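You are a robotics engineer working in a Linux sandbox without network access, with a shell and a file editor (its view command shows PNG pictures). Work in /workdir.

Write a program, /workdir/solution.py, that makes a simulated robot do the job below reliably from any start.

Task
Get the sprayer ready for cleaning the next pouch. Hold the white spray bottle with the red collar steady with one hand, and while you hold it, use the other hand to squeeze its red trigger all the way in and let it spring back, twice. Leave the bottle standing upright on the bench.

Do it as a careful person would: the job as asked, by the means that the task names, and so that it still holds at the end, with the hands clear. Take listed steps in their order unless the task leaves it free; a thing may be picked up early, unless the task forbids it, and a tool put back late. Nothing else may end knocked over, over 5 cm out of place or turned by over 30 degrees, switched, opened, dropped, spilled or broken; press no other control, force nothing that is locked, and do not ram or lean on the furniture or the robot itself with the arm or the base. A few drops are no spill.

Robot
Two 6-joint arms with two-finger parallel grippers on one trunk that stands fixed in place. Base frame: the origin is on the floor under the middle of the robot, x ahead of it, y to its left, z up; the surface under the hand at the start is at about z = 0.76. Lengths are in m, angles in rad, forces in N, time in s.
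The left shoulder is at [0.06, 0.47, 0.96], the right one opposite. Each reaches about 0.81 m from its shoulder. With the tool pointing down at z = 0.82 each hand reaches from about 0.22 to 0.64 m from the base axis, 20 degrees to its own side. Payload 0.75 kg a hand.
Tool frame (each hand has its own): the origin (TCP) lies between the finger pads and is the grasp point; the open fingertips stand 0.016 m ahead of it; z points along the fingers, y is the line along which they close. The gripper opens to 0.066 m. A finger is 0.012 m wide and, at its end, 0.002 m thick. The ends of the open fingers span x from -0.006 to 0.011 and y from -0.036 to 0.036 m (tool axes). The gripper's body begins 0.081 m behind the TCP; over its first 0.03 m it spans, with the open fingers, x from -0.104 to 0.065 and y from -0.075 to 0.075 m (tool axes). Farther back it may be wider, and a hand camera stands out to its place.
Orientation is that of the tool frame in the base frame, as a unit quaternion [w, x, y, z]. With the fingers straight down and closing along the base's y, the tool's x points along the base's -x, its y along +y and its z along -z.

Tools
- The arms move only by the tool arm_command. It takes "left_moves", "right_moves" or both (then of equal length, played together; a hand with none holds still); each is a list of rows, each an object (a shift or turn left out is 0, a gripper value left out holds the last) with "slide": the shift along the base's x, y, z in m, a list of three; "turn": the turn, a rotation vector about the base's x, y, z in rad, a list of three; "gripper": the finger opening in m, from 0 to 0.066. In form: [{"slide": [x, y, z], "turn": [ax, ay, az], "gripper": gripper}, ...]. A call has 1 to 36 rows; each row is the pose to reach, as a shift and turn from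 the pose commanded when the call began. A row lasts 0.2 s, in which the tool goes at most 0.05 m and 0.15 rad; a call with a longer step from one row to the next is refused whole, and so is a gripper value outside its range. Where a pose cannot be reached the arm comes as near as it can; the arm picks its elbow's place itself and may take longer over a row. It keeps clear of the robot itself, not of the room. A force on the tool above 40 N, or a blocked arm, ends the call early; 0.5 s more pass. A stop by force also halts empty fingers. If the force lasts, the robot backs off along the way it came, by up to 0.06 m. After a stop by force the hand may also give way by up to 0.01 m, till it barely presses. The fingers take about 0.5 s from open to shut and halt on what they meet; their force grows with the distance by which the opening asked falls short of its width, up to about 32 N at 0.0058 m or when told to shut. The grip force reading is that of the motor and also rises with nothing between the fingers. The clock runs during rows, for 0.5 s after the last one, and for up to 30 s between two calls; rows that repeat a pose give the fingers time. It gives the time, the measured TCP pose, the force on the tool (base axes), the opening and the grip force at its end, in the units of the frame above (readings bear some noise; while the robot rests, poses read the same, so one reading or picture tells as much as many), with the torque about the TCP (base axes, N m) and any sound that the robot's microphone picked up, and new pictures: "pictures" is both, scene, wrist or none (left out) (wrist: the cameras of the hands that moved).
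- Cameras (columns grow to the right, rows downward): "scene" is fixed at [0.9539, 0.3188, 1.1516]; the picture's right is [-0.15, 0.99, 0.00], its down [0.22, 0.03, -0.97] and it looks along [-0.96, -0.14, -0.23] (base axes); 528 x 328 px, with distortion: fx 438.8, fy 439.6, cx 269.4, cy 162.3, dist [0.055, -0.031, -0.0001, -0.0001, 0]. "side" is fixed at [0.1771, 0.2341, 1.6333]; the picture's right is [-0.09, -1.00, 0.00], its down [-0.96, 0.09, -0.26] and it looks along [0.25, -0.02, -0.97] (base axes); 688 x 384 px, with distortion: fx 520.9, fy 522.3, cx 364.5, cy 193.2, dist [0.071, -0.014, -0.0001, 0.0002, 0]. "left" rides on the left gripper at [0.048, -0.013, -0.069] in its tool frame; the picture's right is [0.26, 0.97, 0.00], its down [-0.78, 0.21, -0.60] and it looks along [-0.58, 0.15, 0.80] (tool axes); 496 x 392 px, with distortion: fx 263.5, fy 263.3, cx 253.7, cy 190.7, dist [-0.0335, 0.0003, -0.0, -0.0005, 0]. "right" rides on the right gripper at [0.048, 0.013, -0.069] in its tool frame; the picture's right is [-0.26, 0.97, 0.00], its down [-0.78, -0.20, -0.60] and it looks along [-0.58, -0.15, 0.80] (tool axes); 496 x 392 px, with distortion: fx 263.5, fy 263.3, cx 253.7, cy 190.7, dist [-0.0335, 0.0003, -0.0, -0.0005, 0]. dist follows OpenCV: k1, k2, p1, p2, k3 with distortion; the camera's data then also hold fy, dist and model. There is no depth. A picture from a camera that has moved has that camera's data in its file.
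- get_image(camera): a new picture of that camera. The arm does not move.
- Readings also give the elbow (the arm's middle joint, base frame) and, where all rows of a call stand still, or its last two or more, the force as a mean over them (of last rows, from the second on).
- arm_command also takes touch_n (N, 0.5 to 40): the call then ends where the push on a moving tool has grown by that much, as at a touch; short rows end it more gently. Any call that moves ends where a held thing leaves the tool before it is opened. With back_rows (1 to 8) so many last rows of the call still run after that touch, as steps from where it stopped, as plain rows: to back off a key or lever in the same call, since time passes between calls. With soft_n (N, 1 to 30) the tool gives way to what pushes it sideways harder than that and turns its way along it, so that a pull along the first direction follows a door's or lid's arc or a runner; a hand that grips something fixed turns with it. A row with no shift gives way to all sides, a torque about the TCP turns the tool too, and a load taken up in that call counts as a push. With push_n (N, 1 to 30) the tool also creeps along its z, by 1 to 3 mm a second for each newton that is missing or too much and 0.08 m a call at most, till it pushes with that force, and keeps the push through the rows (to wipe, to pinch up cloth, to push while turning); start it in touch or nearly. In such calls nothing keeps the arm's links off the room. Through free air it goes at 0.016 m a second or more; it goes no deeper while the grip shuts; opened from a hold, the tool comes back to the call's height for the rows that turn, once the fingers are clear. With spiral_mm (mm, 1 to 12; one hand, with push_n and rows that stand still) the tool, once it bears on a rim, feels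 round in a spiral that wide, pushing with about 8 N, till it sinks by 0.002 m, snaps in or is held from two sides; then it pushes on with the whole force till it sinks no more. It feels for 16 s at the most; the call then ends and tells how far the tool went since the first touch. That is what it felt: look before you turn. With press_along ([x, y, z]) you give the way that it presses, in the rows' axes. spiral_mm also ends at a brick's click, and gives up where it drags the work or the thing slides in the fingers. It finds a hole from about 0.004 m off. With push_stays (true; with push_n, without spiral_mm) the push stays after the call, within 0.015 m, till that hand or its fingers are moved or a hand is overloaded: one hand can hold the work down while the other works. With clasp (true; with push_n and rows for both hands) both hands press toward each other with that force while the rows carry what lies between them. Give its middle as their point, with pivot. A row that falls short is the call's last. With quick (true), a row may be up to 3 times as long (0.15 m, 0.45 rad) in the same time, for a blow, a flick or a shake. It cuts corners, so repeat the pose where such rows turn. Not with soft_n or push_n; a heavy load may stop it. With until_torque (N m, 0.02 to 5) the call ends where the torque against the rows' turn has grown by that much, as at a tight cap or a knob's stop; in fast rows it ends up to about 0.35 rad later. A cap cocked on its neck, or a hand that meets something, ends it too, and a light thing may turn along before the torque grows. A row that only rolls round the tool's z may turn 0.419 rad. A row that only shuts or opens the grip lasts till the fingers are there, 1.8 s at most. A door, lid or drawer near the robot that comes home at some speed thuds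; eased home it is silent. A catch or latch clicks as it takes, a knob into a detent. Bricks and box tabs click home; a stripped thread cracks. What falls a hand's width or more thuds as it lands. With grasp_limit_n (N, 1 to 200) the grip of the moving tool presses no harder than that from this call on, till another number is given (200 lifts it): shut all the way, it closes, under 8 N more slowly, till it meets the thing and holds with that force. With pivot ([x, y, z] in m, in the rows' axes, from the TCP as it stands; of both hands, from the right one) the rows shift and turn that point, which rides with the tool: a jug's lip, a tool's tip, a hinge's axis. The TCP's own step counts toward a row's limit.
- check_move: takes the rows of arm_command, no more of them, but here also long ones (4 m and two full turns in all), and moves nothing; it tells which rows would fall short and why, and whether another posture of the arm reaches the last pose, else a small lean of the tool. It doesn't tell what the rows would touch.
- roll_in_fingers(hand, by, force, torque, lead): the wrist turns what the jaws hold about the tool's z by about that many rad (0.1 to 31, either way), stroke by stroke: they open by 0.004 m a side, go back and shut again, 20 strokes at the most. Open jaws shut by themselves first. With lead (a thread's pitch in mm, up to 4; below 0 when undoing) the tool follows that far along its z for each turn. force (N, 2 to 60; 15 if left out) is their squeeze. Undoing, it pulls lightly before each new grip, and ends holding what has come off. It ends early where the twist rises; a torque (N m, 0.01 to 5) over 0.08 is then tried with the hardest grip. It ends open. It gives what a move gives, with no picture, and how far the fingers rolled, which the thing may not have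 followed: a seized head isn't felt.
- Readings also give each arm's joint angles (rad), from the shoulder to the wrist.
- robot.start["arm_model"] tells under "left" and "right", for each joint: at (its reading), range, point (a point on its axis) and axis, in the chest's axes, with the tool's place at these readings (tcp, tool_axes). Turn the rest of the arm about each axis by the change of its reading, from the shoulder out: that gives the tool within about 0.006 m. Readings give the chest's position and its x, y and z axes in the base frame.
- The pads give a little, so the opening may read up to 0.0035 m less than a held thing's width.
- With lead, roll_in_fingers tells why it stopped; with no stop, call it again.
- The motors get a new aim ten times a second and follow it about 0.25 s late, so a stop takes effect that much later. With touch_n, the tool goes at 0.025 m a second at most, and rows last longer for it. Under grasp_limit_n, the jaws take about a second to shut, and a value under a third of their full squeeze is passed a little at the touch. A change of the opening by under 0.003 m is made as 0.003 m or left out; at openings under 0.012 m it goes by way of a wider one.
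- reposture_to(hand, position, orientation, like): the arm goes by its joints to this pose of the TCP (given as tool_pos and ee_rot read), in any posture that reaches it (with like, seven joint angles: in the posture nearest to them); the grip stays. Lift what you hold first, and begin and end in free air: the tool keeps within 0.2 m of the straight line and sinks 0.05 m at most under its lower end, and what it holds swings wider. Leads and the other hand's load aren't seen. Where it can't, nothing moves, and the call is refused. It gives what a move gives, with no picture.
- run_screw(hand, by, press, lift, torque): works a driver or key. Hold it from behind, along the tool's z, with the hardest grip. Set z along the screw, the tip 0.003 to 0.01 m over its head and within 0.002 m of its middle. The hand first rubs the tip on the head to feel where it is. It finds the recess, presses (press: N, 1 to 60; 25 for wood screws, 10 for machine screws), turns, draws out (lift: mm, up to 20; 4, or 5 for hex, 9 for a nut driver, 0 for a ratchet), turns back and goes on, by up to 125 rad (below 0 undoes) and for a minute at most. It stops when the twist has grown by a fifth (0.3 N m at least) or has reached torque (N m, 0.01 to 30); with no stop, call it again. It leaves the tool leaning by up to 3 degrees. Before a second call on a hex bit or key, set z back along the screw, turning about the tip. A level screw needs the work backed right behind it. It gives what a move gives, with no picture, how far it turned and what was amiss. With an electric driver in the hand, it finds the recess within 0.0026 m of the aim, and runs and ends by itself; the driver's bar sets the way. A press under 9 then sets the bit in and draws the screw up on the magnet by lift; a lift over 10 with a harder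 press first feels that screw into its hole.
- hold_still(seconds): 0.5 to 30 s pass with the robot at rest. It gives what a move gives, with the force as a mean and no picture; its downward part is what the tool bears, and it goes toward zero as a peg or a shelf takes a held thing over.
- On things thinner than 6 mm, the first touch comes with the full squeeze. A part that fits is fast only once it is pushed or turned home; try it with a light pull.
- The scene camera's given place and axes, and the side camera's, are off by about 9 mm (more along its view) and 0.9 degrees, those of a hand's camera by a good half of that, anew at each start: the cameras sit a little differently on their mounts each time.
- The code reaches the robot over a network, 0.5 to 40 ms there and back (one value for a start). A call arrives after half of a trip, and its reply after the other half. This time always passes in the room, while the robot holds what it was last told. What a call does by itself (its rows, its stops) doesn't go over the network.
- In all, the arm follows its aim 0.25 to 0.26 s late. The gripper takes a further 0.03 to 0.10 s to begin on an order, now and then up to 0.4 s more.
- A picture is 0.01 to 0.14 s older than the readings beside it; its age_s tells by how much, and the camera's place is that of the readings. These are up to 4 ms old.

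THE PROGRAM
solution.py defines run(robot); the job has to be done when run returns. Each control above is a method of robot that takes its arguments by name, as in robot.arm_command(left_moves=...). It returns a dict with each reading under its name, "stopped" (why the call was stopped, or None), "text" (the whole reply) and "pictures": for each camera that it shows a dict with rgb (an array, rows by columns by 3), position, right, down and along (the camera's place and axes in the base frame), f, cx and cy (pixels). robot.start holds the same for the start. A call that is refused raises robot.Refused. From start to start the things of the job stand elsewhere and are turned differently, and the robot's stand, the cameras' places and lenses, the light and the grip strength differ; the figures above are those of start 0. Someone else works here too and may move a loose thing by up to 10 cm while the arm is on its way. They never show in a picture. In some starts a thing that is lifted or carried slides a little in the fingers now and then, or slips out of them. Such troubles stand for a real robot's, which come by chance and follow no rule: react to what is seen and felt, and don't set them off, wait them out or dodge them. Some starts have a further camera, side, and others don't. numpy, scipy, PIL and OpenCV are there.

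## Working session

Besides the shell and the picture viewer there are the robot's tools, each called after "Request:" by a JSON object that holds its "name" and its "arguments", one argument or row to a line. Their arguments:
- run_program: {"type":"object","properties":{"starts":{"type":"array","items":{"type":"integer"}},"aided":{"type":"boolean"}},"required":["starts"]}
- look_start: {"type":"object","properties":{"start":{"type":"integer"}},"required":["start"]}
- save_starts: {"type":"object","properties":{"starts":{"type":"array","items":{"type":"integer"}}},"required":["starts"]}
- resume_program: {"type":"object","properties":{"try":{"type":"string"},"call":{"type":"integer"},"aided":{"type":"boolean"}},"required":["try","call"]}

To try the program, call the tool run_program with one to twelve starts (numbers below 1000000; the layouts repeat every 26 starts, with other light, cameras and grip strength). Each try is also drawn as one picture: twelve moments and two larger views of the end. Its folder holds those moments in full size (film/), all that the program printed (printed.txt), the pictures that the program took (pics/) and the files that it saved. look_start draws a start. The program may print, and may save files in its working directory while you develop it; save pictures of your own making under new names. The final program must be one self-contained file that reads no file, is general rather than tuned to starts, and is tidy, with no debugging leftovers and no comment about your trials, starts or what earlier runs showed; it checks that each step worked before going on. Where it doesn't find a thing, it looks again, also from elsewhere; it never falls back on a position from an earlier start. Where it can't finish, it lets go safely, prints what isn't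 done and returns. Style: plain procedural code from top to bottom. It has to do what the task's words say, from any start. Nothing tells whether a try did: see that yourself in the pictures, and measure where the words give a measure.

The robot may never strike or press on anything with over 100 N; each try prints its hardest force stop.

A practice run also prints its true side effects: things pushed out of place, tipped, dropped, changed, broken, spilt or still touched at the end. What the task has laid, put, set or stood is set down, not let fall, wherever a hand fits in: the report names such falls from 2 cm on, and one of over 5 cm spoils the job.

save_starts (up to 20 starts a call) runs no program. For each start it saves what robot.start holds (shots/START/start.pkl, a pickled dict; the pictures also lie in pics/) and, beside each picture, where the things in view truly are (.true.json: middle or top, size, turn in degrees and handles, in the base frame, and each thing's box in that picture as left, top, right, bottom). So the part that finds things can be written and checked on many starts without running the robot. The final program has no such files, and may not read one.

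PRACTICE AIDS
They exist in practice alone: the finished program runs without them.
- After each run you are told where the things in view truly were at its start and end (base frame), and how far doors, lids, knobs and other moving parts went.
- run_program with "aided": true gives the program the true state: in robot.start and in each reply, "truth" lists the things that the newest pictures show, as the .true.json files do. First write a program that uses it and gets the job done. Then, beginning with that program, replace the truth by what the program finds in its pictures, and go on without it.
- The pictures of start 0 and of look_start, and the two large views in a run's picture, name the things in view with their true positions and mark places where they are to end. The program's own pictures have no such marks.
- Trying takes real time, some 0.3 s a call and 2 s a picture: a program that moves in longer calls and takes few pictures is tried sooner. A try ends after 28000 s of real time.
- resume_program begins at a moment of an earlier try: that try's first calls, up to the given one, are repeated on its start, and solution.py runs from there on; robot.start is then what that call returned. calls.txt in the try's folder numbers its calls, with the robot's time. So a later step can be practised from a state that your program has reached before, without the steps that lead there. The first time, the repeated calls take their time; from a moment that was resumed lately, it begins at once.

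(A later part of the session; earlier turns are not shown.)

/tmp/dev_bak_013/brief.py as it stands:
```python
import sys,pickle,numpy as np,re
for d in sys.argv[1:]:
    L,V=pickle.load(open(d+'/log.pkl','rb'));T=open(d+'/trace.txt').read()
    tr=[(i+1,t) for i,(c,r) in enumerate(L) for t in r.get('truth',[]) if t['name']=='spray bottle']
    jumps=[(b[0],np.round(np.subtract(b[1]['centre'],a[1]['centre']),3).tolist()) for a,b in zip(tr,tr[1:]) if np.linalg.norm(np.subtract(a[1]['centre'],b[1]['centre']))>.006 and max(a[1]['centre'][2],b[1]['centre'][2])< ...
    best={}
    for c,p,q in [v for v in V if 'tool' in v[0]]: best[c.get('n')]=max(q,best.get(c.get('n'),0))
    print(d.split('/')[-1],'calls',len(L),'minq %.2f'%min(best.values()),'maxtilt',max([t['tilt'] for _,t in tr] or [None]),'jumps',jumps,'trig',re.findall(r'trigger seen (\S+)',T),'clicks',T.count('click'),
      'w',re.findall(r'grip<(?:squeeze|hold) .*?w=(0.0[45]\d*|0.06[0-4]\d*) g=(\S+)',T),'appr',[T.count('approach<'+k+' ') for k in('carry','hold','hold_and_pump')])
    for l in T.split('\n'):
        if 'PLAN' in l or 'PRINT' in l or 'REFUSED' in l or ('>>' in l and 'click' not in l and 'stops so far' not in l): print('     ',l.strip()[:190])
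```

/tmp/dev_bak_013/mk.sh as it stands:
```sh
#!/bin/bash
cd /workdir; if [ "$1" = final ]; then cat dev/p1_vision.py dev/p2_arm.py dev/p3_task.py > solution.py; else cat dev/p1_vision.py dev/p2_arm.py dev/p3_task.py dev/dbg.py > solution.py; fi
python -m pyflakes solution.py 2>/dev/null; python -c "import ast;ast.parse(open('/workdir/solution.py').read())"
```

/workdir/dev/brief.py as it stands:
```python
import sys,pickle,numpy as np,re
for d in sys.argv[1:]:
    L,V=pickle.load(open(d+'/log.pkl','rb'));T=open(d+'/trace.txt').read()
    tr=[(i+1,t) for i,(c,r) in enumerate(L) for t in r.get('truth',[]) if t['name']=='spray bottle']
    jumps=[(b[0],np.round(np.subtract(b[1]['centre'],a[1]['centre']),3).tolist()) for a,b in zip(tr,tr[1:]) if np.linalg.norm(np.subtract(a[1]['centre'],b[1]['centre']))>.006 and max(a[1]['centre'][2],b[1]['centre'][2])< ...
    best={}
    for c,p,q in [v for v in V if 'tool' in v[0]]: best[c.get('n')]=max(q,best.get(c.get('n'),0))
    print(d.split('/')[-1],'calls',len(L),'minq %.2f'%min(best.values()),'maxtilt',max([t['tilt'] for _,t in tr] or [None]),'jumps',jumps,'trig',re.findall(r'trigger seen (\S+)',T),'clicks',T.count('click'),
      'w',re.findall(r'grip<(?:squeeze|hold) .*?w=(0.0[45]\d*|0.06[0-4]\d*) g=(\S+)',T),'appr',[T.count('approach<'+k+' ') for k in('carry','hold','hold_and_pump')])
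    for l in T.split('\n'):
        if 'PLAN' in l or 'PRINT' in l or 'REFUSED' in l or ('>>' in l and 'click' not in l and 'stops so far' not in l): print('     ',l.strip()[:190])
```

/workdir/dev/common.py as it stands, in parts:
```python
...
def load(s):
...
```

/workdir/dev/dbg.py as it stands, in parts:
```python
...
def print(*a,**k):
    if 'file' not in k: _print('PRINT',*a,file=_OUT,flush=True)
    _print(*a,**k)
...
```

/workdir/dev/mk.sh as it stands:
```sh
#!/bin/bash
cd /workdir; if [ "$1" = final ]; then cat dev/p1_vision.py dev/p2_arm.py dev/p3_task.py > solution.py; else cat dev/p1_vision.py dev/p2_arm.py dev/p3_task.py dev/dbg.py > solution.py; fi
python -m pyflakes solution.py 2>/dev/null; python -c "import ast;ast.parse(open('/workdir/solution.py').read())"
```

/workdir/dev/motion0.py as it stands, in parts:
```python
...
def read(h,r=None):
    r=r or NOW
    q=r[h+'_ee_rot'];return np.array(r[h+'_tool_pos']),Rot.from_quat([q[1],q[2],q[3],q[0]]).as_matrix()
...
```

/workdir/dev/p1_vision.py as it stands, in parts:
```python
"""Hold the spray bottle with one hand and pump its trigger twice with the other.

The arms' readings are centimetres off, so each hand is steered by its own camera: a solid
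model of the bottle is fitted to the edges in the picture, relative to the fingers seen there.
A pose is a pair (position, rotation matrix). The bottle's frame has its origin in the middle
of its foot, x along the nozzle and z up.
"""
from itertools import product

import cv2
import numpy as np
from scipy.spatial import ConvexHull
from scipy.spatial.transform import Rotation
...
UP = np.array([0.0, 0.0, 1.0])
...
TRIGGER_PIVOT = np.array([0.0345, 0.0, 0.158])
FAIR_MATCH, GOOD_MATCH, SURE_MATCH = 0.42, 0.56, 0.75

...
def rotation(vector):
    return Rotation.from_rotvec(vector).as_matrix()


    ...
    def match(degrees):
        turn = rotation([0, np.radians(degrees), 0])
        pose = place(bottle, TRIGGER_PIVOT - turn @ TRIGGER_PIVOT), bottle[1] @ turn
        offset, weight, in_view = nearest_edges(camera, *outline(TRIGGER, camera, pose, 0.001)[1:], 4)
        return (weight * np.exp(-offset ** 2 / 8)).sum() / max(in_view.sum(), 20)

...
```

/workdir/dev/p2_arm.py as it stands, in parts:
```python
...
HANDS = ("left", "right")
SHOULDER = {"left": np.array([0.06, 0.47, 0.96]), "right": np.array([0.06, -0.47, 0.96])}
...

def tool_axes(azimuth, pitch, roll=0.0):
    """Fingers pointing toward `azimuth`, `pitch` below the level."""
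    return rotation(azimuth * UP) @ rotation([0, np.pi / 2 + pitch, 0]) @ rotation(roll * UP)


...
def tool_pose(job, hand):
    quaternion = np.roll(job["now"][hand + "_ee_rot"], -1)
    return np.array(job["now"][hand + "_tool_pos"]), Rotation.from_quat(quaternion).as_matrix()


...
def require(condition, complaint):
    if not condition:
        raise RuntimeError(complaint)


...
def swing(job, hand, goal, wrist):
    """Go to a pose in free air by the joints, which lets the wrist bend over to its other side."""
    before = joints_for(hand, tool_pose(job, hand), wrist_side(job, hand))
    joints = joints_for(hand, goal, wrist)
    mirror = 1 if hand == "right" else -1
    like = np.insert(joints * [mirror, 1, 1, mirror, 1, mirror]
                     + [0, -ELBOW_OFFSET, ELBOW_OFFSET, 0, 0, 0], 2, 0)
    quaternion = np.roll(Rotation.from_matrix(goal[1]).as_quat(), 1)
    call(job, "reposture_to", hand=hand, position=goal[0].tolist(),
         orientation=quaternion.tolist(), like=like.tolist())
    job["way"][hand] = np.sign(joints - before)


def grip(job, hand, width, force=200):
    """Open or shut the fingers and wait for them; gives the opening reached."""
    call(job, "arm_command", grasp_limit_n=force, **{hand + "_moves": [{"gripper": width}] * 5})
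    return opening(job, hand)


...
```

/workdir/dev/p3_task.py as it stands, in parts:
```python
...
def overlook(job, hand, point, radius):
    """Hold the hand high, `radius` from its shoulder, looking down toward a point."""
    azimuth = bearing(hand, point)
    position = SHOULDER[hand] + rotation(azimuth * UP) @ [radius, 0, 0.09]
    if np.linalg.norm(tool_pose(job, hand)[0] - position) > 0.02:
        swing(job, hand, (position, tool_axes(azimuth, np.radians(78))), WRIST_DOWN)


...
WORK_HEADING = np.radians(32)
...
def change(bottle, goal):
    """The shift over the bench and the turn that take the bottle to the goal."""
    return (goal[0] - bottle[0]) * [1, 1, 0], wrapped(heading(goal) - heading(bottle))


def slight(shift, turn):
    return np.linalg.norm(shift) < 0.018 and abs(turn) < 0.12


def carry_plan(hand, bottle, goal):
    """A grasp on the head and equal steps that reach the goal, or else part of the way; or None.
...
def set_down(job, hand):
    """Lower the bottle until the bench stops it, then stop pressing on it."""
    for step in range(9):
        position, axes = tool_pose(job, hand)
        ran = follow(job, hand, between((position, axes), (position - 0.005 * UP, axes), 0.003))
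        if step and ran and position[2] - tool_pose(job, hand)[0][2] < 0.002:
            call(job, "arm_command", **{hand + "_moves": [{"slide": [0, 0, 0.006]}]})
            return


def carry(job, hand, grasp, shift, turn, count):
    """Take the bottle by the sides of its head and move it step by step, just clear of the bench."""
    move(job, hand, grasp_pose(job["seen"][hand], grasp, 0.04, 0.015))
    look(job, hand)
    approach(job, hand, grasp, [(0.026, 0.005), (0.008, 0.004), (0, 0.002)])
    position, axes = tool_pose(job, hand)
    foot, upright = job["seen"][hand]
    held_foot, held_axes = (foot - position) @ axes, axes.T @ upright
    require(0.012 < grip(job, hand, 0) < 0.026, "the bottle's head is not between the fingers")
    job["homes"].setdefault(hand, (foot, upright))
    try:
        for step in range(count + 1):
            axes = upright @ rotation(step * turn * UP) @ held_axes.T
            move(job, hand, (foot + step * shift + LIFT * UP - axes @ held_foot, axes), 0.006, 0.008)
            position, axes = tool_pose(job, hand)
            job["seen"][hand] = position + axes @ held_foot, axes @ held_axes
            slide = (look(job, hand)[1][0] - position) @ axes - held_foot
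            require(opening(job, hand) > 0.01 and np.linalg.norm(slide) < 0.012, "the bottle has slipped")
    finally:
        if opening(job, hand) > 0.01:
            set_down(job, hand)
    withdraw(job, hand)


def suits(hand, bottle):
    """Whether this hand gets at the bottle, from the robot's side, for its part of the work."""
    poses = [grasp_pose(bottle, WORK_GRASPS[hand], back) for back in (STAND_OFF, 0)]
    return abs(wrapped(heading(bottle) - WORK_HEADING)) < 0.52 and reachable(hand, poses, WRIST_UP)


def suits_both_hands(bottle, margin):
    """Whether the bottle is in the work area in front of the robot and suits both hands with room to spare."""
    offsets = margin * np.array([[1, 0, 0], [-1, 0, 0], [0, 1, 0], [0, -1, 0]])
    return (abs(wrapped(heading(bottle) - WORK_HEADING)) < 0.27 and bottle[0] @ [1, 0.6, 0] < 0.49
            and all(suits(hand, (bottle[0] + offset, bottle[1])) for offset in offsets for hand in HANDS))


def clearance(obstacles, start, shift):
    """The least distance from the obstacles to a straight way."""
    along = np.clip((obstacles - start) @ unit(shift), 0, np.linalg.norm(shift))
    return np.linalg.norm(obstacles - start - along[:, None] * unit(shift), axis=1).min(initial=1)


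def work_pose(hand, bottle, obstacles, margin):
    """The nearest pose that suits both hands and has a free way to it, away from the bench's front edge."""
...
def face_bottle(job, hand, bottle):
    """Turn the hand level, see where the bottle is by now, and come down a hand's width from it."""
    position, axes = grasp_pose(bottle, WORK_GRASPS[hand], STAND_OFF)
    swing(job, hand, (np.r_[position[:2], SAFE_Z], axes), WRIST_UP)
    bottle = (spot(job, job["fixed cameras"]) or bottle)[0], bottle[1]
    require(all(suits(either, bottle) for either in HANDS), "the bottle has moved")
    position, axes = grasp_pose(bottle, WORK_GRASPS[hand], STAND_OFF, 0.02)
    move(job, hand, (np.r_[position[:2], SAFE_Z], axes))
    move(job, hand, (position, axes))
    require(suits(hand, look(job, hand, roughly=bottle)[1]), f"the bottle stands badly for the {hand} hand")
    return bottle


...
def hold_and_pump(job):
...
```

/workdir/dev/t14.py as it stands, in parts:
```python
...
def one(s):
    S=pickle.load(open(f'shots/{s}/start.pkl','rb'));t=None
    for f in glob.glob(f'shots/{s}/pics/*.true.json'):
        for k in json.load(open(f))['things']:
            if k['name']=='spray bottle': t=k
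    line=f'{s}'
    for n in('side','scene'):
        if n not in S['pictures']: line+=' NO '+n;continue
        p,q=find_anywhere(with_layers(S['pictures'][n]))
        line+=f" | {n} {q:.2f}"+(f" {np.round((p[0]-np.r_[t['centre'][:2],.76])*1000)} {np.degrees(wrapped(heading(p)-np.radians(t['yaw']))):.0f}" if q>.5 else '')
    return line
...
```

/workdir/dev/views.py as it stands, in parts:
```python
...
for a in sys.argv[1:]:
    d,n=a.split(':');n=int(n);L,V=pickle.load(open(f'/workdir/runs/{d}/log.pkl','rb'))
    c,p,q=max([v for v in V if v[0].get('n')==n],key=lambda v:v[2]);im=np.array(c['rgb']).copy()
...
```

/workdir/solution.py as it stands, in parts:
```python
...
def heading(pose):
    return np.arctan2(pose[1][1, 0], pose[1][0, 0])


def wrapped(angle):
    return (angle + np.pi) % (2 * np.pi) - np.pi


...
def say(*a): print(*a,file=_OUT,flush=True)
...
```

View /tmp/a.png

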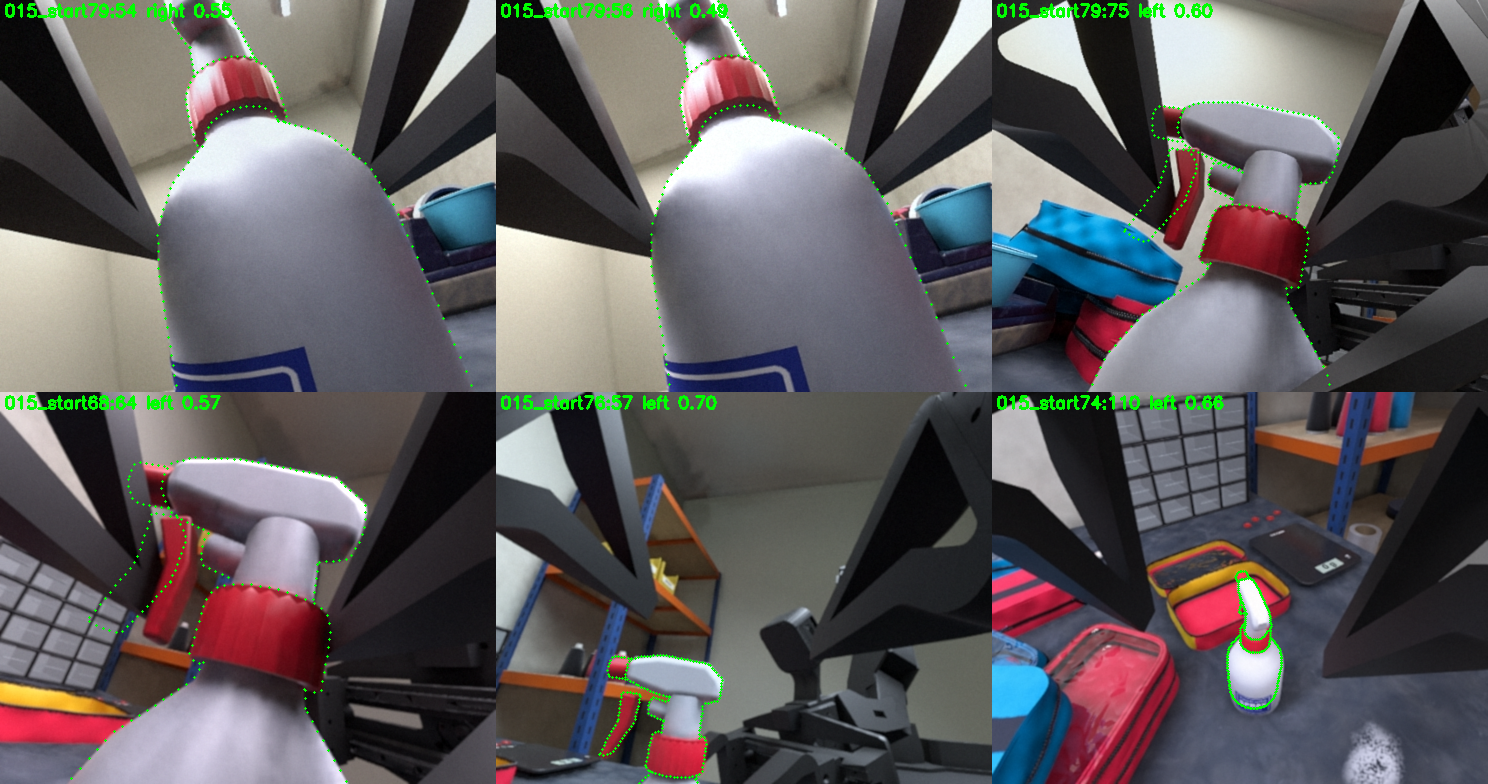

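```bash
cd /workdir; python - <<'E'
import glob,re,numpy as np
from collections import defaultdict
R=defaultdict(list)
for d in sorted(glob.glob('runs/01[0-5]_start*')):
    if '013' in d: continue
    stage='';best={}
    for l in open(d+'/trace.txt'):
        m=re.match(r'(\d+) (\S+) ',l)
        if m: stage=m[2].split('<')[0]+('<'+m[2].split('<')[1] if m[2].startswith('grip') else '')
        m=re.match(r'\s+(\d+) fit (left|right) q=(\S+).*tips (.*)',l)
        if m:
            k=(stage,m[2],int(m[1]))
            if float(m[3])>best.get(k,(0,))[0]: best[k]=float(m[3]),eval(m[4])
    for (s,h,n),(q,t) in best.items(): R[s,h].append(t)
for k in (('face_bottle','right'),('face_bottle','left'),('grip<hold','right'),('grip<squeeze','left')):
    v=np.array(R[k]);print(k,len(v),v.mean(0).round(1),v.std(0).round(1),v.min(0),v.max(0))
E
```

```text
('face_bottle', 'right') 49 [-65.6 -44.  129.9] [ 7.2 15.7  6.2] [-89.6 -70.  113.3] [-51.8 -10.1 141.3]
('face_bottle', 'left') 41 [  3.1  77.5 167.5] [16.3  7.9  7.1] [-33.8  63.1 145.7] [ 32.9  97.6 182.5]
('grip<hold', 'right') 41 [ 8.2  4.4 81.6] [0.6 0.3 0.9] [ 7.1  3.8 79.3] [ 9.5  5.1 83.3]
('grip<squeeze', 'left') 164 [ 10.3  -8.7 125.3] [1.7 0.9 1. ] [  8.3 -11.5 123.2] [ 13.6  -6.8 128. ]
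```

```bash
cd /workdir; python - <<'E'
import pickle,glob,numpy as np
m=[np.linalg.norm(np.subtract(r[r['args']['hand']+'_tool_pos'],r['args']['position'])) for d in glob.glob('runs/01[245]_start*') for c,r in pickle.load(open(d+'/log.pkl','rb'))[0] if c=='reposture_to']
print(len(m),max(m))
print(min(pickle.load(open(f'shots/{s}/start.pkl','rb'))[h+'_tool_pos'][2] for s in range(26) for h in('left','right')))
p=open('dev/p1_vision.py').read()
p=p.replace('0.42, 0.56, 0.75','0.38, 0.56, 0.75')
i=p.index('from itertools')
p='''"""Hold the spray bottle with one hand and pump its trigger twice with the other.

1. Find the bottle. If the hands cannot both get at it, turn and shift it by its head.
2. The right hand holds its body on the bench; the left squeezes and releases the trigger twice.
3. Both hands let go, and the bottle is put back as it stood.

The arms' readings can be centimetres off, so each hand is steered by its own camera: a solid
model of the bottle is fitted to the edges in the picture, relative to the fingers seen there.
A pose is a pair (position, rotation matrix). The bottle's frame has its origin in the middle
of its foot, x along the nozzle and z up.
"""
'''+p[i:]
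open('dev/p1_vision.py','w').write(p)
p=open('dev/p2_arm.py').read()
p='\n'+p if not p.startswith('\n\n') else p
p=p.replace('''    job["way"][hand] = np.sign(joints - before)
''','''    job["way"][hand] = np.sign(joints - before)
    require(np.linalg.norm(tool_pose(job, hand)[0] - goal[0]) < 0.045, f"the {hand} arm fell short")
''')
open('dev/p2_arm.py','w').write(p)
p=open('dev/p3_task.py').read()
p='\n'+p if not p.startswith('\n\n') else p
p=p.replace('STAND_OFF, 0.02)','STAND_OFF, 0.01)').replace('np.linalg.norm(slide) < 0.012','np.linalg.norm(slide) < 0.008')
p=p.replace('''[{"slide": [0, 0, 0.006]}]})
            return
''','''[{"slide": [0, 0, 0.006]}]})
            return
    raise RuntimeError("the bottle did not meet the bench")
''')
open('dev/p3_task.py','w').write(p)
E
dev/mk.sh; cat >> solution.py <<'E'
_N={'above':0,'locate':0,'spot':0}
def _off(b,d,t=0): return b[0]+d,b[1]@rotation(t*UP)
_carry=carry
def carry(job,hand,*a):
    _N['above']+=1
    if _N['above']==1: job['seen'][hand]=_off(job['seen'][hand],[0.0,0.09,0],.3);say('   >> INJECT carry')
    if _N['above']==2: job['seen'][hand]=_off(job['seen'][hand],[0.02,0.015,0],.1);say('   >> INJECT carry small')
    return _carry(job,hand,*a)
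_fb=face_bottle
def face_bottle(job,hand,bottle):
    _N['locate']+=1
    if _N['locate']==1: bottle=_off(bottle,[0.02,-0.09,0]);_N['spot']=1;say('   >> INJECT face')
    return _fb(job,hand,bottle)
_spot=spot
def spot(job,cameras):
    b=_spot(job,cameras)
    if _N['spot']==1 and b: _N['spot']=2;say('   >> INJECT spot');return _off(b,[0.06,-0.06,0])
    return b
E
```

```text
357 0.011321635559605723
1.019
```

Request:
{"name": "run_program", "arguments": {
  "starts": [83,88,96],
  "aided": true
}}

```text
start 83: the program ran to its end; ended at 137 s after 120 calls; force stops 0; side effects: none; picture: runs/016_start83/film.png
truly, at the start (base frame, m): spray bottle middle [0.35, 0.138, 0.823], turned -47.0 degrees; spray trigger middle [0.375, 0.111, 0.895], turned to -0.0 degrees (shut 0.0, open 20.0); spray head middle [0.36, 0.127, 0.912], turned -47.0 degrees; teal plastic cup middle [0.458, 0.362, 0.831], turned -90.0 degrees; tape roll on its spool middle [0.474, 0.419, 0.842], turned 94.0 degrees; wooden toggle middle [0.371, 0.357, 0.762], turned -152.0 degrees; slim red pouch middle [0.607, 0.207, 0.818]; slim red pouch middle [0.607, 0.207, 0.779]; deep teal pouch middle [0.598, 0.332, 0.87]; tape dispenser middle [0.48, 0.392, 0.805], turned -90.0 degrees
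truly, at the end (base frame, m): spray bottle middle [0.347, 0.13, 0.823], turned -49.0 degrees; spray trigger middle [0.372, 0.102, 0.895], turned to -0.0 degrees (shut 0.0, open 20.0); spray head middle [0.357, 0.119, 0.912], turned -49.0 degrees; wooden toggle middle [0.371, 0.357, 0.762], turned -152.0 degrees; teal plastic cup middle [0.458, 0.362, 0.831], turned -90.0 degrees; tape roll on its spool middle [0.474, 0.419, 0.842], turned 94.0 degrees; tape dispenser middle [0.48, 0.392, 0.805], turned -90.0 degrees; tailor's chalk middle [0.407, 0.5, 0.763], turned -10.0 degrees; small toothbrush for seams middle [0.439, 0.51, 0.764], turned -16.0 degrees
truly, parts that move: spray trigger turns from 0 (shut) to 20 (open) degrees: -0 at the start, -0 to 20 on the way, -0 at the end
TROUBLE 7 hold_and_pump the left hand has lost sight of the bottle
TROUBLE 13 hold_and_pump the left hand has lost sight of the bottle

start 88: the program ran to its end; ended at 132 s after 113 calls; force stops 0; side effects: none; picture: runs/016_start88/film.png
truly, at the start (base frame, m): spray bottle middle [0.379, 0.127, 0.823], turned -1.0 degrees; spray trigger middle [0.416, 0.127, 0.895], turned to -0.0 degrees (shut 0.0, open 20.0); spray head middle [0.394, 0.127, 0.912], turned -1.0 degrees; teal plastic cup middle [0.458, 0.362, 0.831], turned -90.0 degrees; tape roll on its spool middle [0.474, 0.419, 0.842], turned 94.0 degrees; wooden toggle middle [0.371, 0.357, 0.762], turned -152.0 degrees; deep teal pouch middle [0.598, 0.332, 0.87]; tape dispenser middle [0.48, 0.392, 0.805], turned -90.0 degrees; slim red pouch middle [0.607, 0.207, 0.818]; tailor's chalk middle [0.407, 0.5, 0.763], turned -10.0 degrees; slim red pouch middle [0.607, 0.207, 0.779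]; small toothbrush for seams middle [0.439, 0.51, 0.764], turned -16.0 degrees
truly, at the end (base frame, m): spray bottle middle [0.379, 0.122, 0.823], turned 0.0 degrees; spray trigger middle [0.416, 0.122, 0.895], turned to -0.0 degrees (shut 0.0, open 20.0); spray head middle [0.394, 0.122, 0.912], turned 0.0 degrees; wooden toggle middle [0.371, 0.357, 0.762], turned -152.0 degrees; teal plastic cup middle [0.458, 0.362, 0.831], turned -90.0 degrees; tape roll on its spool middle [0.474, 0.419, 0.842], turned 94.0 degrees; tape dispenser middle [0.48, 0.392, 0.805], turned -90.0 degrees; tailor's chalk middle [0.407, 0.5, 0.763], turned -10.0 degrees; small toothbrush for seams middle [0.439, 0.51, 0.764], turned -16.0 degrees; deep teal pouch middle [0.598, 0.332, 0.87]
truly, parts that move: spray trigger turns from 0 (shut) to 20 (open) degrees: -0 at the start, -0 to 20 on the way, -0 at the end; kitchen scale tare button slides from 0 (shut) to 2 (open) mm: -0 at the start, -0 to -0 on the way, -0 at the end
TROUBLE 7 hold_and_pump the left hand has lost sight of the bottle

start 96: the program ran to its end; ended at 140 s after 124 calls; force stops 0; side effects: none; picture: runs/016_start96/film.png
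truly, at the start (base frame, m): spray bottle middle [0.356, 0.207, 0.823], turned 130.0 degrees; spray trigger middle [0.332, 0.236, 0.895], turned to -0.0 degrees (shut 0.0, open 20.0); spray head middle [0.346, 0.219, 0.912], turned 130.0 degrees; tape roll on its spool middle [0.474, 0.419, 0.842], turned 94.0 degrees; teal plastic cup middle [0.458, 0.362, 0.831], turned -90.0 degrees; wooden toggle middle [0.371, 0.357, 0.762], turned -152.0 degrees; tape dispenser middle [0.48, 0.392, 0.805], turned -90.0 degrees; deep teal pouch middle [0.598, 0.332, 0.87]; tailor's chalk middle [0.407, 0.5, 0.763], turned -10.0 degrees; kitchen scale tare button middle [0.684, -0.325, 0.779], slid to -0.0 (shut 0.0, open 0.002); small toothbrush for seams middle [0.439, 0.51, 0.764], turned -16.0 degrees; gas lighter middle [0.44, 0.585, 0.766], turned -111.0 degrees; navy wiping rag middle [0.505, 0.513, 0.763], its own corners [[0.434, 0.532, 0.763], [0.439, 0.476, 0.761], [0.551, 0.45, 0.761], [0.557, 0.567, 0.761]], 100% lying open
truly, at the end (base frame, m): spray bottle middle [0.351, 0.208, 0.823], turned 131.0 degrees; spray trigger middle [0.327, 0.236, 0.895], turned to -0.0 degrees (shut 0.0, open 20.0); spray head middle [0.342, 0.219, 0.912], turned 131.0 degrees; wooden toggle middle [0.371, 0.357, 0.762], turned -152.0 degrees; teal plastic cup middle [0.458, 0.362, 0.831], turned -90.0 degrees; tape roll on its spool middle [0.474, 0.419, 0.842], turned 94.0 degrees; snippet of thread middle [0.389, 0.47, 0.76]; tape dispenser middle [0.48, 0.392, 0.805], turned -90.0 degrees; snippet of thread middle [0.376, 0.511, 0.76]; tailor's chalk middle [0.407, 0.5, 0.763], turned -10.0 degrees; small toothbrush for seams middle [0.439, 0.51, 0.764], turned -16.0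 degrees; deep teal pouch middle [0.598, 0.332, 0.87]
truly, parts that move: spray trigger turns from 0 (shut) to 20 (open) degrees: -0 at the start, -0 to 20 on the way, -0 at the end; kitchen scale tare button slides from 0 (shut) to 2 (open) mm: -0 at the start, -0 to -0 on the way, -0 at the end
TROUBLE 7 hold_and_pump the bottle has moved
```

```bash
cd /workdir; python dev/brief.py runs/016_start*
```

```text
016_start83 calls 120 minq 0.19 maxtilt 1 jumps [] trig ['22', '0', '20', '0'] clicks 2 w [('0.0627', '28.8'), ('0.0482', '29.0'), ('0.0484', '28.2')] appr [6, 5, 4]
      PLAN left ([0.0, 0.0, -1.0], [0.0, 0.0, 0.0], 79)
      >> INJECT carry
      PRINT TROUBLE 7 hold_and_pump the left hand has lost sight of the bottle
      PLAN left ([0.0, 0.0, -1.0], [0.0, 0.0, 0.0], 72)
      >> INJECT carry small
      PRINT TROUBLE 13 hold_and_pump the left hand has lost sight of the bottle
      PLAN left ([0.0, 0.0, -1.0], [0.0, 0.0, 0.0], 72)
      >> INJECT face
      >> INJECT spot
      PLAN left ([0.0, 0.0, -1.0], [-0.009, -0.006, 0.0], -73)
016_start88 calls 113 minq 0.06 maxtilt 1 jumps [] trig ['20', '0', '20', '0'] clicks 2 w [('0.0628', '25.7'), ('0.0488', '26.1'), ('0.0488', '26.0')] appr [6, 7, 4]
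      PLAN left ([0.0, 0.0, -1.0], [0.0, 0.0, 0.0], 30)
      >> INJECT carry
      PRINT TROUBLE 7 hold_and_pump the left hand has lost sight of the bottle
      PLAN left ([0.0, 0.0, -1.0], [0.0, 0.0, 0.0], 30)
      >> INJECT carry small
      >> INJECT face
      >> INJECT spot
      PLAN left ([0.0, 0.0, -1.0], [-0.002, -0.004, 0.0], -28)
016_start96 calls 124 minq 0.61 maxtilt 1 jumps [] trig ['20', '0', '20', '0'] clicks 2 w [('0.0628', '30.6'), ('0.0485', '30.7'), ('0.0485', '31.5')] appr [7, 6, 5]
      PLAN left ([-0.0, 0.0, -1.0], [0.0, 0.0, 0.0], -108)
      >> INJECT carry
      PRINT TROUBLE 7 hold_and_pump the bottle has moved
      PLAN left ([-0.0, 0.0, -1.0], [0.0, -0.02, 0.0], -108)
      >> INJECT carry small
      >> INJECT face
      >> INJECT spot
      PLAN left ([-0.0, 0.0, -1.0], [-0.007, 0.019, -0.0], 108)
```

```bash
cd /workdir; dev/mk.sh final; wc -l solution.py; awk 'length>118{print FILENAME": "FNR": "length}' solution.py; python - <<'E'
import ast,re
s=open('/workdir/solution.py').read();t=ast.parse(s)
names=[n.name for n in t.body if isinstance(n,ast.FunctionDef)]+[x.id for n in t.body if isinstance(n,ast.Assign) for g in n.targets for x in ast.walk(g) if isinstance(x,ast.Name)]
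print('unused',[n for n in names if len(re.findall(r'\b'+n+r'\b',s))<2])
print(re.findall(r'tool_axes\(.*\)|grip\(job.*\)',s))
E
sed -n '/^def look(job/,$p' solution.py; tail -5 runs/016_start83/calls.txt | cut -c1-300; grep -c click runs/016_start83/calls.txt; ls runs/016_start83
```

```text
869 solution.py
unused []
['tool_axes(azimuth, pitch, roll=0.0)', 'grip(job, hand, width, force=200)', 'tool_axes(azimuth, np.radians(78))), WRIST_DOWN)', 'tool_axes(np.radians(30), np.radians(17))', 'tool_axes(np.radians(-90), np.radians(15))', 'grip(job, hand, OPEN) > OPEN - 0.002, f"the {hand} hand does not open")', 'tool_axes(azimuth, pitch)', 'grip(job, hand, 0) < 0.026, "the bottle\'s head is not between the fingers")', 'grip(job, "right", 0.05)', 'grip(job, "left", 0.03)', 'grip(job, "left", OPEN)']
def look(job, hand, roughly=None):
    """Update where this hand sees the bottle: where it last saw it, or around a rough pose."""
    camera, guess = hand_view(job, hand), roughly or job["seen"][hand]
    pose, match = best_fit(camera, [guess])
    if roughly or match < SURE_MATCH:
        others = search(camera, guess, 0.07, [-0.15, 0, 0.15], np.geomspace(0.72, 1.35, 13))
        pose, match = best_fit(camera, [guess] + others)
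    if roughly and match < GOOD_MATCH:
        pose, match = find_anywhere(camera)
    require(match > (GOOD_MATCH if roughly else FAIR_MATCH), f"the {hand} hand has lost sight of the bottle")
    require(roughly or np.linalg.norm(place(pose, COLLAR) - place(guess, COLLAR)) < 0.03, "the bottle has moved")
    job["seen"][hand] = pose
    return camera, pose


def overlook(job, hand, point, radius):
    """Hold the hand high, `radius` from its shoulder, looking down toward a point."""
    azimuth = bearing(hand, point)
    position = SHOULDER[hand] + rotation(azimuth * UP) @ [radius, 0, 0.09]
    if np.linalg.norm(tool_pose(job, hand)[0] - position) > 0.02:
        swing(job, hand, (position, tool_axes(azimuth, np.radians(78))), WRIST_DOWN)


def park(job, hand, ahead=0.4):
    overlook(job, hand, np.array([ahead, 0, 0]), 0.22)


def spot(job, cameras):
    """The standing bottle's rough pose, or None; takes more cameras until one is sure of it."""
    bottle, best = None, GOOD_MATCH
    for name in cameras:
        pose, match = find_anywhere(hand_view(job, name) if name in HANDS else view(job, name))
        if match > best:
            bottle, best = (np.r_[pose[0][:2], BENCH_Z], rotation(heading(pose) * UP)), match
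        if best > SURE_MATCH:
            break
    return bottle


def locate(job):
    """Find the standing bottle with any camera, swivelling the arms between the rounds."""
    for ahead in (0.4, 0.75, 0.2):
        for hand in HANDS:
            park(job, hand, ahead)
        bottle = spot(job, job["fixed cameras"] + HANDS)
        if bottle:
            return bottle
    raise RuntimeError("no standing spray bottle is in sight")


def look_from_above(job, hand, bottle):
    distance = np.linalg.norm((bottle[0] - SHOULDER[hand])[:2])
    overlook(job, hand, bottle[0], np.clip(distance - 0.13, 0.18, 0.5))
    return look(job, hand, roughly=bottle)


# ---------------------------------------------------------------- reaching for the bottle

SAFE_Z = 1.01
STAND_OFF = 0.09
HEAD_TIPS = np.array([0.002, 0.0, 0.159])
BODY_GRASP = np.array([0.008, 0.0046, 0.082]), tool_axes(np.radians(30), np.radians(17))
TRIGGER_GRASP = np.array([0.0125, -0.008, 0.126]), tool_axes(np.radians(-90), np.radians(15))
WORK_GRASPS = {"right": BODY_GRASP, "left": TRIGGER_GRASP}
WORK_HEADING = np.radians(32)


def grasp_pose(bottle, grasp, back=0.0, up=0.0):
    """The tool's pose for a grasp (fingertips and tool axes in the bottle's frame), or short of it."""
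    axes = bottle[1] @ grasp[1]
    return place(bottle, grasp[0]) - axes @ (FINGERTIPS + [0, 0, back]) + up * UP, axes


def reachable(hand, poses, wrist, least_elbow=0.6):
    """Whether the arm can pass through these poses well inside its joints' ranges."""
    joints = np.array([joints_for(hand, pose, wrist) for pose in poses])
    return (np.all(np.abs(joints) >= [0, 0, least_elbow, 0, 0.22, 0])
            and np.all(np.abs(joints) < [2.5, 1.35, 2.65, 2.9, 2.0, 2.9])
            and np.all(np.abs(np.diff(joints, axis=0)) < 1.5))


def approach(job, hand, grasp, stages):
    """Close in by stages (distance left, miss allowed sideways), with a look after every move."""
    for back, allowed in stages:
        goal = grasp_pose(job["seen"][hand], grasp, back)
        for _ in range(5):
            move(job, hand, goal, step=0.004 + back / 6)
            goal = grasp_pose(look(job, hand)[1], grasp, back)
            miss = np.abs((tool_pose(job, hand)[0] - goal[0]) @ goal[1])
            if np.all(miss < allowed + np.array([0.002, 0, 0.002])):
                break
        else:
            raise RuntimeError(f"the {hand} hand cannot line up with the bottle")


def withdraw(job, hand):
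    """Open the hand, draw it straight back from the bottle, raise it and park it."""
    if opening(job, hand) < OPEN - 0.0005:
        require(grip(job, hand, OPEN) > OPEN - 0.002, f"the {hand} hand does not open")
    position, axes = tool_pose(job, hand)
    if position[2] < SAFE_Z - 0.03:
        clear = position - 0.04 * axes[:, 2]
        move(job, hand, (clear, axes), step=0.008)
        inward = 0.05 * unit((SHOULDER[hand] - clear)[:2])
        move(job, hand, (np.r_[clear[:2] + inward, SAFE_Z], axes))
    park(job, hand)


# ---------------------------------------------------------------- turning and shifting the bottle

LIFT = 0.013


def change(bottle, goal):
    """The shift over the bench and the turn that take the bottle to the goal."""
    return (goal[0] - bottle[0]) * [1, 1, 0], wrapped(heading(goal) - heading(bottle))


def slight(shift, turn):
    return np.linalg.norm(shift) < 0.018 and abs(turn) < 0.12


def carry_plan(hand, bottle, goal):
    """A grasp on the head and equal steps that reach the goal, or else part of the way; or None.

    A well bent elbow comes first: in a stretched arm the joints' friction reads as a large force.
    """
    shift, turn = change(bottle, goal)
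    both_ways = turn, turn - np.copysign(2 * np.pi, turn)
    pitches = np.radians([90, 80, 100, 70, 110, 60, 50, 40])
    for part, angles in ((1, both_ways), (0, both_ways), (1, [turn / 2]), (1, [0]), (0.5, [0])):
        for elbow, pitch, angle, azimuth in product((0.85, 0.7, 0.55), pitches, angles, (0, np.pi)):
            grasp = HEAD_TIPS, tool_axes(azimuth, pitch)
            poses = [grasp_pose((bottle[0] + share * part * shift, bottle[1] @ rotation(share * angle * UP)),
                                grasp, back) for share in np.linspace(0, 1, 7) for back in (0, 0.04)]
            if not slight(part * shift, angle) and reachable(hand, poses, WRIST_DOWN, elbow):
                count = int(max(part * np.linalg.norm(shift) / 0.026, abs(angle) / 0.8)) + 1
                return grasp, part * shift / count, angle / count, count
    return None


def set_down(job, hand):
    """Lower the bottle until the bench stops it, then stop pressing on it."""
    for step in range(9):
        position, axes = tool_pose(job, hand)
        ran = follow(job, hand, between((position, axes), (position - 0.005 * UP, axes), 0.003))
        if step and ran and position[2] - tool_pose(job, hand)[0][2] < 0.002:
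            call(job, "arm_command", **{hand + "_moves": [{"slide": [0, 0, 0.006]}]})
            return
    raise RuntimeError("the bottle did not meet the bench")


def carry(job, hand, grasp, shift, turn, count):
    """Take the bottle by the sides of its head and move it step by step, just clear of the bench."""
    move(job, hand, grasp_pose(job["seen"][hand], grasp, 0.04, 0.015))
    look(job, hand)
    approach(job, hand, grasp, [(0.026, 0.005), (0.008, 0.004), (0, 0.002)])
    position, axes = tool_pose(job, hand)
    foot, upright = job["seen"][hand]
    held_foot, held_axes = (foot - position) @ axes, axes.T @ upright
    require(0.012 < grip(job, hand, 0) < 0.026, "the bottle's head is not between the fingers")
    job["homes"].setdefault(hand, (foot, upright))
    try:
        for step in range(count + 1):
            axes = upright @ rotation(step * turn * UP) @ held_axes.T
            move(job, hand, (foot + step * shift + LIFT * UP - axes @ held_foot, axes), 0.006, 0.008)
            position, axes = tool_pose(job, hand)
            job["seen"][hand] = position + axes @ held_foot, axes @ held_axes
            slide = (look(job, hand)[1][0] - position) @ axes - held_foot
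            require(opening(job, hand) > 0.01 and np.linalg.norm(slide) < 0.008, "the bottle has slipped")
    finally:
        if opening(job, hand) > 0.01:
            set_down(job, hand)
    withdraw(job, hand)


def suits(hand, bottle):
    """Whether this hand gets at the bottle, from the robot's side, for its part of the work."""
    poses = [grasp_pose(bottle, WORK_GRASPS[hand], back) for back in (STAND_OFF, 0)]
    return abs(wrapped(heading(bottle) - WORK_HEADING)) < 0.52 and reachable(hand, poses, WRIST_UP)


def suits_both_hands(bottle, margin):
    """Whether the bottle is in the work area in front of the robot and suits both hands with room to spare."""
    offsets = margin * np.array([[1, 0, 0], [-1, 0, 0], [0, 1, 0], [0, -1, 0]])
    return (abs(wrapped(heading(bottle) - WORK_HEADING)) < 0.27 and bottle[0] @ [1, 0.6, 0] < 0.49
            and all(suits(hand, (bottle[0] + offset, bottle[1])) for offset in offsets for hand in HANDS))


def clearance(obstacles, start, shift):
    """The least distance from the obstacles to a straight way."""
    along = np.clip((obstacles - start) @ unit(shift), 0, np.linalg.norm(shift))
    return np.linalg.norm(obstacles - start - along[:, None] * unit(shift), axis=1).min(initial=1)


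def work_pose(hand, bottle, obstacles, margin):
    """The nearest pose that suits both hands and has a free way to it, away from the bench's front edge."""
    room = min(0.05, clearance(obstacles, bottle[0], np.zeros(3)) - 0.005)
    shifts = sorted(0.02 * np.array(list(product(range(-8, 6), range(-15, 16), [0]))), key=np.linalg.norm)
    for shift, leeway in product(shifts, (0, -0.14, 0.14)):
        pose = bottle[0] + shift, bottle[1] @ rotation((WORK_HEADING + leeway - heading(bottle)) * UP)
        if (np.linalg.norm((pose[0] - SHOULDER[hand])[:2]) < 0.535 and (shift[0] >= 0 or pose[0][0] > 0.38)
                and suits_both_hands(pose, margin) and clearance(obstacles, bottle[0], shift) > room):
            return pose
    raise RuntimeError("no free place near the bottle suits both hands")


def present(job, bottle, margin):
    """Turn and, if need be, shift the bottle so that both hands get at it."""
    for hand in sorted(HANDS, key=lambda name: np.linalg.norm(bottle[0] - SHOULDER[name])):
        camera, seen = look_from_above(job, hand, bottle)
        goal = work_pose(hand, seen, find_obstacles(camera, seen), margin)
        if slight(*change(seen, goal)):
            return
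        plan = carry_plan(hand, seen, goal)
        if plan:
            carry(job, hand, *plan)
            return
        park(job, hand)
    raise RuntimeError("the bottle's head is out of reach")


def put_back(job):
    """Undo the carrying with the hands that did it, and see that the bottle stands."""
    for _ in range(5):
        bottle = locate(job)
        if not job["homes"]:
            return
        hand, home = list(job["homes"].items())[-1]
        seen = look_from_above(job, hand, bottle)[1]
        if slight(*change(seen, home)):
            del job["homes"][hand]
        else:
            plan = carry_plan(hand, seen, home)
            require(plan, "the bottle's place is out of reach")
            carry(job, hand, *plan)
    raise RuntimeError("the bottle is not yet back in its place")


# ---------------------------------------------------------------- holding and squeezing

STROKES = 2


def face_bottle(job, hand, bottle):
    """Turn the hand level, see where the bottle is by now, and come down a hand's width from it."""
    position, axes = grasp_pose(bottle, WORK_GRASPS[hand], STAND_OFF)
    swing(job, hand, (np.r_[position[:2], SAFE_Z], axes), WRIST_UP)
    bottle = (spot(job, job["fixed cameras"]) or bottle)[0], bottle[1]
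    require(all(suits(either, bottle) for either in HANDS), "the bottle has moved")
    position, axes = grasp_pose(bottle, WORK_GRASPS[hand], STAND_OFF, 0.01)
    move(job, hand, (np.r_[position[:2], SAFE_Z], axes))
    move(job, hand, (position, axes))
    require(suits(hand, look(job, hand, roughly=bottle)[1]), f"the bottle stands badly for the {hand} hand")
    return bottle


def hold(job):
    """Grip the bottle's body with the right hand; gives the width held."""
    approach(job, "right", BODY_GRASP, [(0.075, 0.008), (0.05, 0.004), (0.028, 0.0018), (0.012, 0.0018), (0, 0.002)])
    width = grip(job, "right", 0.05)
    miss = tool_pose(job, "right")[0] - grasp_pose(look(job, "right")[1], BODY_GRASP)[0]
    require(0.058 < width < OPEN - 0.0005 and np.linalg.norm(miss) < 0.008, "the right hand has no firm hold")
    return width


def squeeze(job, held_width):
    """One stroke: pinch trigger and collar together, then open. It counts if two of three signs agree."""
    width = grip(job, "left", 0.03)
    clicked = "click" in job["now"]["text"]
    require(abs(opening(job, "right") - held_width) < 0.003, "the right hand has lost its hold")
    signs = [clicked, 0.043 < width < 0.05, trigger_angle(*look(job, "left")) >= 18]
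    require(sum(signs) >= 2, "the trigger did not go all the way in")
    job["strokes"] += 1
    grip(job, "left", OPEN)
    require(trigger_angle(*look(job, "left")) <= 4, "the trigger did not spring back")


def hold_and_pump(job):
    bottle, margin = locate(job), 0.03 + 0.01 * min(len(job["troubles"]), 4)
    if job["troubles"] or not suits_both_hands(bottle, margin):
        present(job, bottle, margin)
        bottle = locate(job)
    require(all(suits(hand, bottle) for hand in HANDS), "the bottle stands badly for two hands")
    bottle = face_bottle(job, "right", bottle)
    held_width = hold(job)
    face_bottle(job, "left", bottle)
    approach(job, "left", TRIGGER_GRASP, [(0.07, 0.008), (0.04, 0.004), (0.022, 0.002), (0, 0.0025)])
    while job["strokes"] < STROKES:
        squeeze(job, held_width)


# ---------------------------------------------------------------- the job

def attempt(job, step, *arguments):
    """Run a step and tell whether it worked; notes the reason if not."""
    try:
        step(job, *arguments)
    except (RuntimeError, job["robot"].Refused) as trouble:
        job["troubles"].append(str(trouble))
        return False
    return True


def persist(job, step):
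    """Try a step several times; both hands let go and withdraw after every try."""
    for _ in range(6):
        worked = attempt(job, step)
        clear = [attempt(job, withdraw, hand) or attempt(job, withdraw, hand) for hand in HANDS]
        if worked or not all(clear):
            return worked and all(clear)
    return False


def run(robot):
    job = {
        "robot": robot,
        "now": dict(robot.start),                           # the latest readings
        "fixed cameras": tuple(name for name in ("side", "scene") if name in robot.start["pictures"]),
        "mount": {hand: {"match": -1} for hand in HANDS},   # how each hand's camera sits
        "way": {hand: SAGGED for hand in HANDS},            # the way each joint last went
        "seen": {},                                         # where each hand last saw the bottle
        "homes": {},                                        # where each hand first picked it up
        "strokes": 0,
        "troubles": [],
    }
    for hand in HANDS:
        calibrate(job, hand, with_layers(robot.start["pictures"][hand]))

    if not persist(job, hold_and_pump):
        print(f"Not done: {job['strokes']} of {STROKES} strokes made; {job['troubles'][-1]}.")
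    if not persist(job, put_back):
        print(f"Not done: leaving the bottle upright in its place; {job['troubles'][-1]}.")
116 134.1 s get_image
117 135.3 s reposture_to
118 135.4 s get_image
119 136.7 s reposture_to
120 136.7 s get_image
0
calls.txt
film
film.png
log.pkl
pics
printed.txt
solution.py
trace.txt
```

```bash
cd /workdir; python - <<'E'
p=open('dev/p2_arm.py').read()
p=p.replace('def tool_axes(azimuth, pitch, roll=0.0):','def tool_axes(azimuth, pitch):').replace(' @ rotation(roll * UP)','')
p=p.replace('def grip(job, hand, width, force=200):','def grip(job, hand, width):').replace('grasp_limit_n=force, ','')
open('dev/p2_arm.py','w').write(p)
p=open('dev/p3_task.py').read()
p=p.replace('''    """Whether the bottle is in the work area in front of the robot and suits both hands with room to spare."""
    offsets = margin * np.array([[1, 0, 0], [-1, 0, 0], [0, 1, 0], [0, -1, 0]])
    return (abs(wrapped(heading(bottle) - WORK_HEADING)) < 0.27 and bottle[0] @ [1, 0.6, 0] < 0.49
''','''    """Whether both hands get at the bottle with room to spare, clear of the pouches and tools at the back left."""
    offsets = margin * np.array([[1, 0, 0], [-1, 0, 0], [0, 1, 0], [0, -1, 0]])
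    in_work_area = bottle[0] @ [1, 0.6, 0] < 0.49
    return (in_work_area and abs(wrapped(heading(bottle) - WORK_HEADING)) < 0.27
''')
p=p.replace('''        if (np.linalg.norm((pose[0] - SHOULDER[hand])[:2]) < 0.535 and (shift[0] >= 0 or pose[0][0] > 0.38)
                and suits_both_hands(pose, margin) and clearance(obstacles, bottle[0], shift) > room):
''','''        in_reach = np.linalg.norm((pose[0] - SHOULDER[hand])[:2]) < 0.535
        off_edge = shift[0] >= 0 or pose[0][0] > 0.38
        if in_reach and off_edge and suits_both_hands(pose, margin) and clearance(obstacles, bottle[0], shift) > room:
''')
p=p.replace('''def hold_and_pump(job):
''','''def hold_and_pump(job):
    """Stand the bottle right, hold it and make the strokes; after a trouble the arms get more room."""
''')
open('dev/p3_task.py','w').write(p)
E
dev/mk.sh final; cat > dev/t15.py <<'E'
exec(open('solution.py').read())
from multiprocessing import Pool
none=np.zeros((0,3))
def sim(a):
    x,y,d=a;b=np.array([x,y,.76]),rotation(np.radians(d)*UP);homes={};n=0
    for tr in range(6):
        m=.03+.01*min(tr,4)
        if tr or not suits_both_hands(b,m):
            for h in sorted(HANDS,key=lambda k:np.linalg.norm(b[0]-SHOULDER[k])):
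                g=work_pose(h,b,none,m)
                if slight(*change(b,g)): break
                pl=carry_plan(h,b,g)
                if pl: homes.setdefault(h,b);b=b[0]+pl[1]*pl[3],b[1]@rotation(pl[2]*pl[3]*UP);n+=1;break
        if all(suits(h,b) for h in HANDS): break
    else: return 99
    for _ in range(10):
        if not homes: return n
        h,home=list(homes.items())[-1]
        if slight(*change(b,home)): del homes[h];continue
        pl=carry_plan(h,b,home)
        if not pl: return 50
        b=b[0]+pl[1]*pl[3],b[1]@rotation(pl[2]*pl[3]*UP);n+=1
    return 60
with Pool(2) as P:
    ys=np.arange(.35,-.31,-.05);print('     '+' '.join('%4d'%round(y*100) for y in ys))
    for x in np.arange(.58,.23,-.04):
        print('%.2f'%x,' '.join('%4d'%max(P.map(sim,[(x,y,d) for d in range(-170,190,30)])) for y in ys),flush=True)
E
time OPENBLAS_NUM_THREADS=1 python dev/t15.py
```

```text
       35   30   25   20   15   10    5    0   -5  -10  -15  -20  -25  -30multiprocessing.pool.RemoteTraceback: 
"""
Traceback (most recent call last):
  File "/workdir/dev/t15.py", line 10, in sim
    g=work_pose(h,b,none,m)
  File "<string>", line 743, in work_pose
RuntimeError: no free place near the bottle suits both hands
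"""

The above exception was the direct cause of the following exception:

Traceback (most recent call last):
  File "/workdir/dev/t15.py", line 27, in <module>
    print('%.2f'%x,' '.join('%4d'%max(P.map(sim,[(x,y,d) for d in range(-170,190,30)])) for y in ys),flush=True)
                   ~~~~~~~~^^^^^^^^^^^^^^^^^^^^^^^^^^^^^^^^^^^^^^^^^^^^^^^^^^^^^^^^^^^^^^^^^^^^^^^^^
  File "/workdir/dev/t15.py", line 27, in <genexpr>
    print('%.2f'%x,' '.join('%4d'%max(P.map(sim,[(x,y,d) for d in range(-170,190,30)])) for y in ys),flush=True)
                                      ~~~~~^^^^^^^^^^^^^^^^^^^^^^^^^^^^^^^^^^^^^^^^^^^
RuntimeError: no free place near the bottle suits both hands

real	0m1.140s
user	0m1.660s
sys	0m0.060s
```

```bash
cd /workdir; python - <<'E'
p=open('dev/p3_task.py').read()
p=p.replace('''    """The nearest pose that suits both hands and has a free way to it, away from the bench's front edge."""''','''    """The nearest pose that suits both hands and has a free way to it, or None."""''')
p=p.replace('''    raise RuntimeError("no free place near the bottle suits both hands")''','''    return None''')
p=p.replace('''        if slight(*change(seen, goal)):
            return
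        plan = carry_plan(hand, seen, goal)
''','''        if goal and slight(*change(seen, goal)):
            return
        plan = goal and carry_plan(hand, seen, goal)
''')
p=p.replace('''"the bottle's head is out of reach"''','''"neither hand can bring the bottle to a free place that suits both"''')
open('dev/p3_task.py','w').write(p)
p=open('dev/t15.py').read()
p=p.replace("                if slight(*change(b,g)): break","                if not g: continue\n                if slight(*change(b,g)): break")
open('dev/t15.py','w').write(p)
E
dev/mk.sh final; time OPENBLAS_NUM_THREADS=1 python dev/t15.py
```

```text
       35   30   25   20   15   10    5    0   -5  -10  -15  -20  -25  -30
0.58    2   99   99   99   99   99   99   99   99   99   99   99   50    4
0.54    2    2    2    2    4   99    5   50    6   99   99    4    2    3
0.50    2    2    2    2    2    5    4    4   50    5   50    2    2    3
0.46    2    2    2    2    2    2    4    4    4   50    2    4    2    2
0.42    2    2    2    2    2    2    4    4    4    4    4    4    4    2
0.38    2    2    2    2    2    2    2    4    2    2    2    4    4    2
0.34    2    2    2    2    2    2    2    2    2    2    4    4    4    2
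0.30    2    2    2    2    2    2    2    2    2    2    2    2    4    4
0.26    2    2    2    2    2    2    2    2    2    2    2    2    4    4
real	1m38.905s
user	2m54.275s
sys	0m0.126s
```

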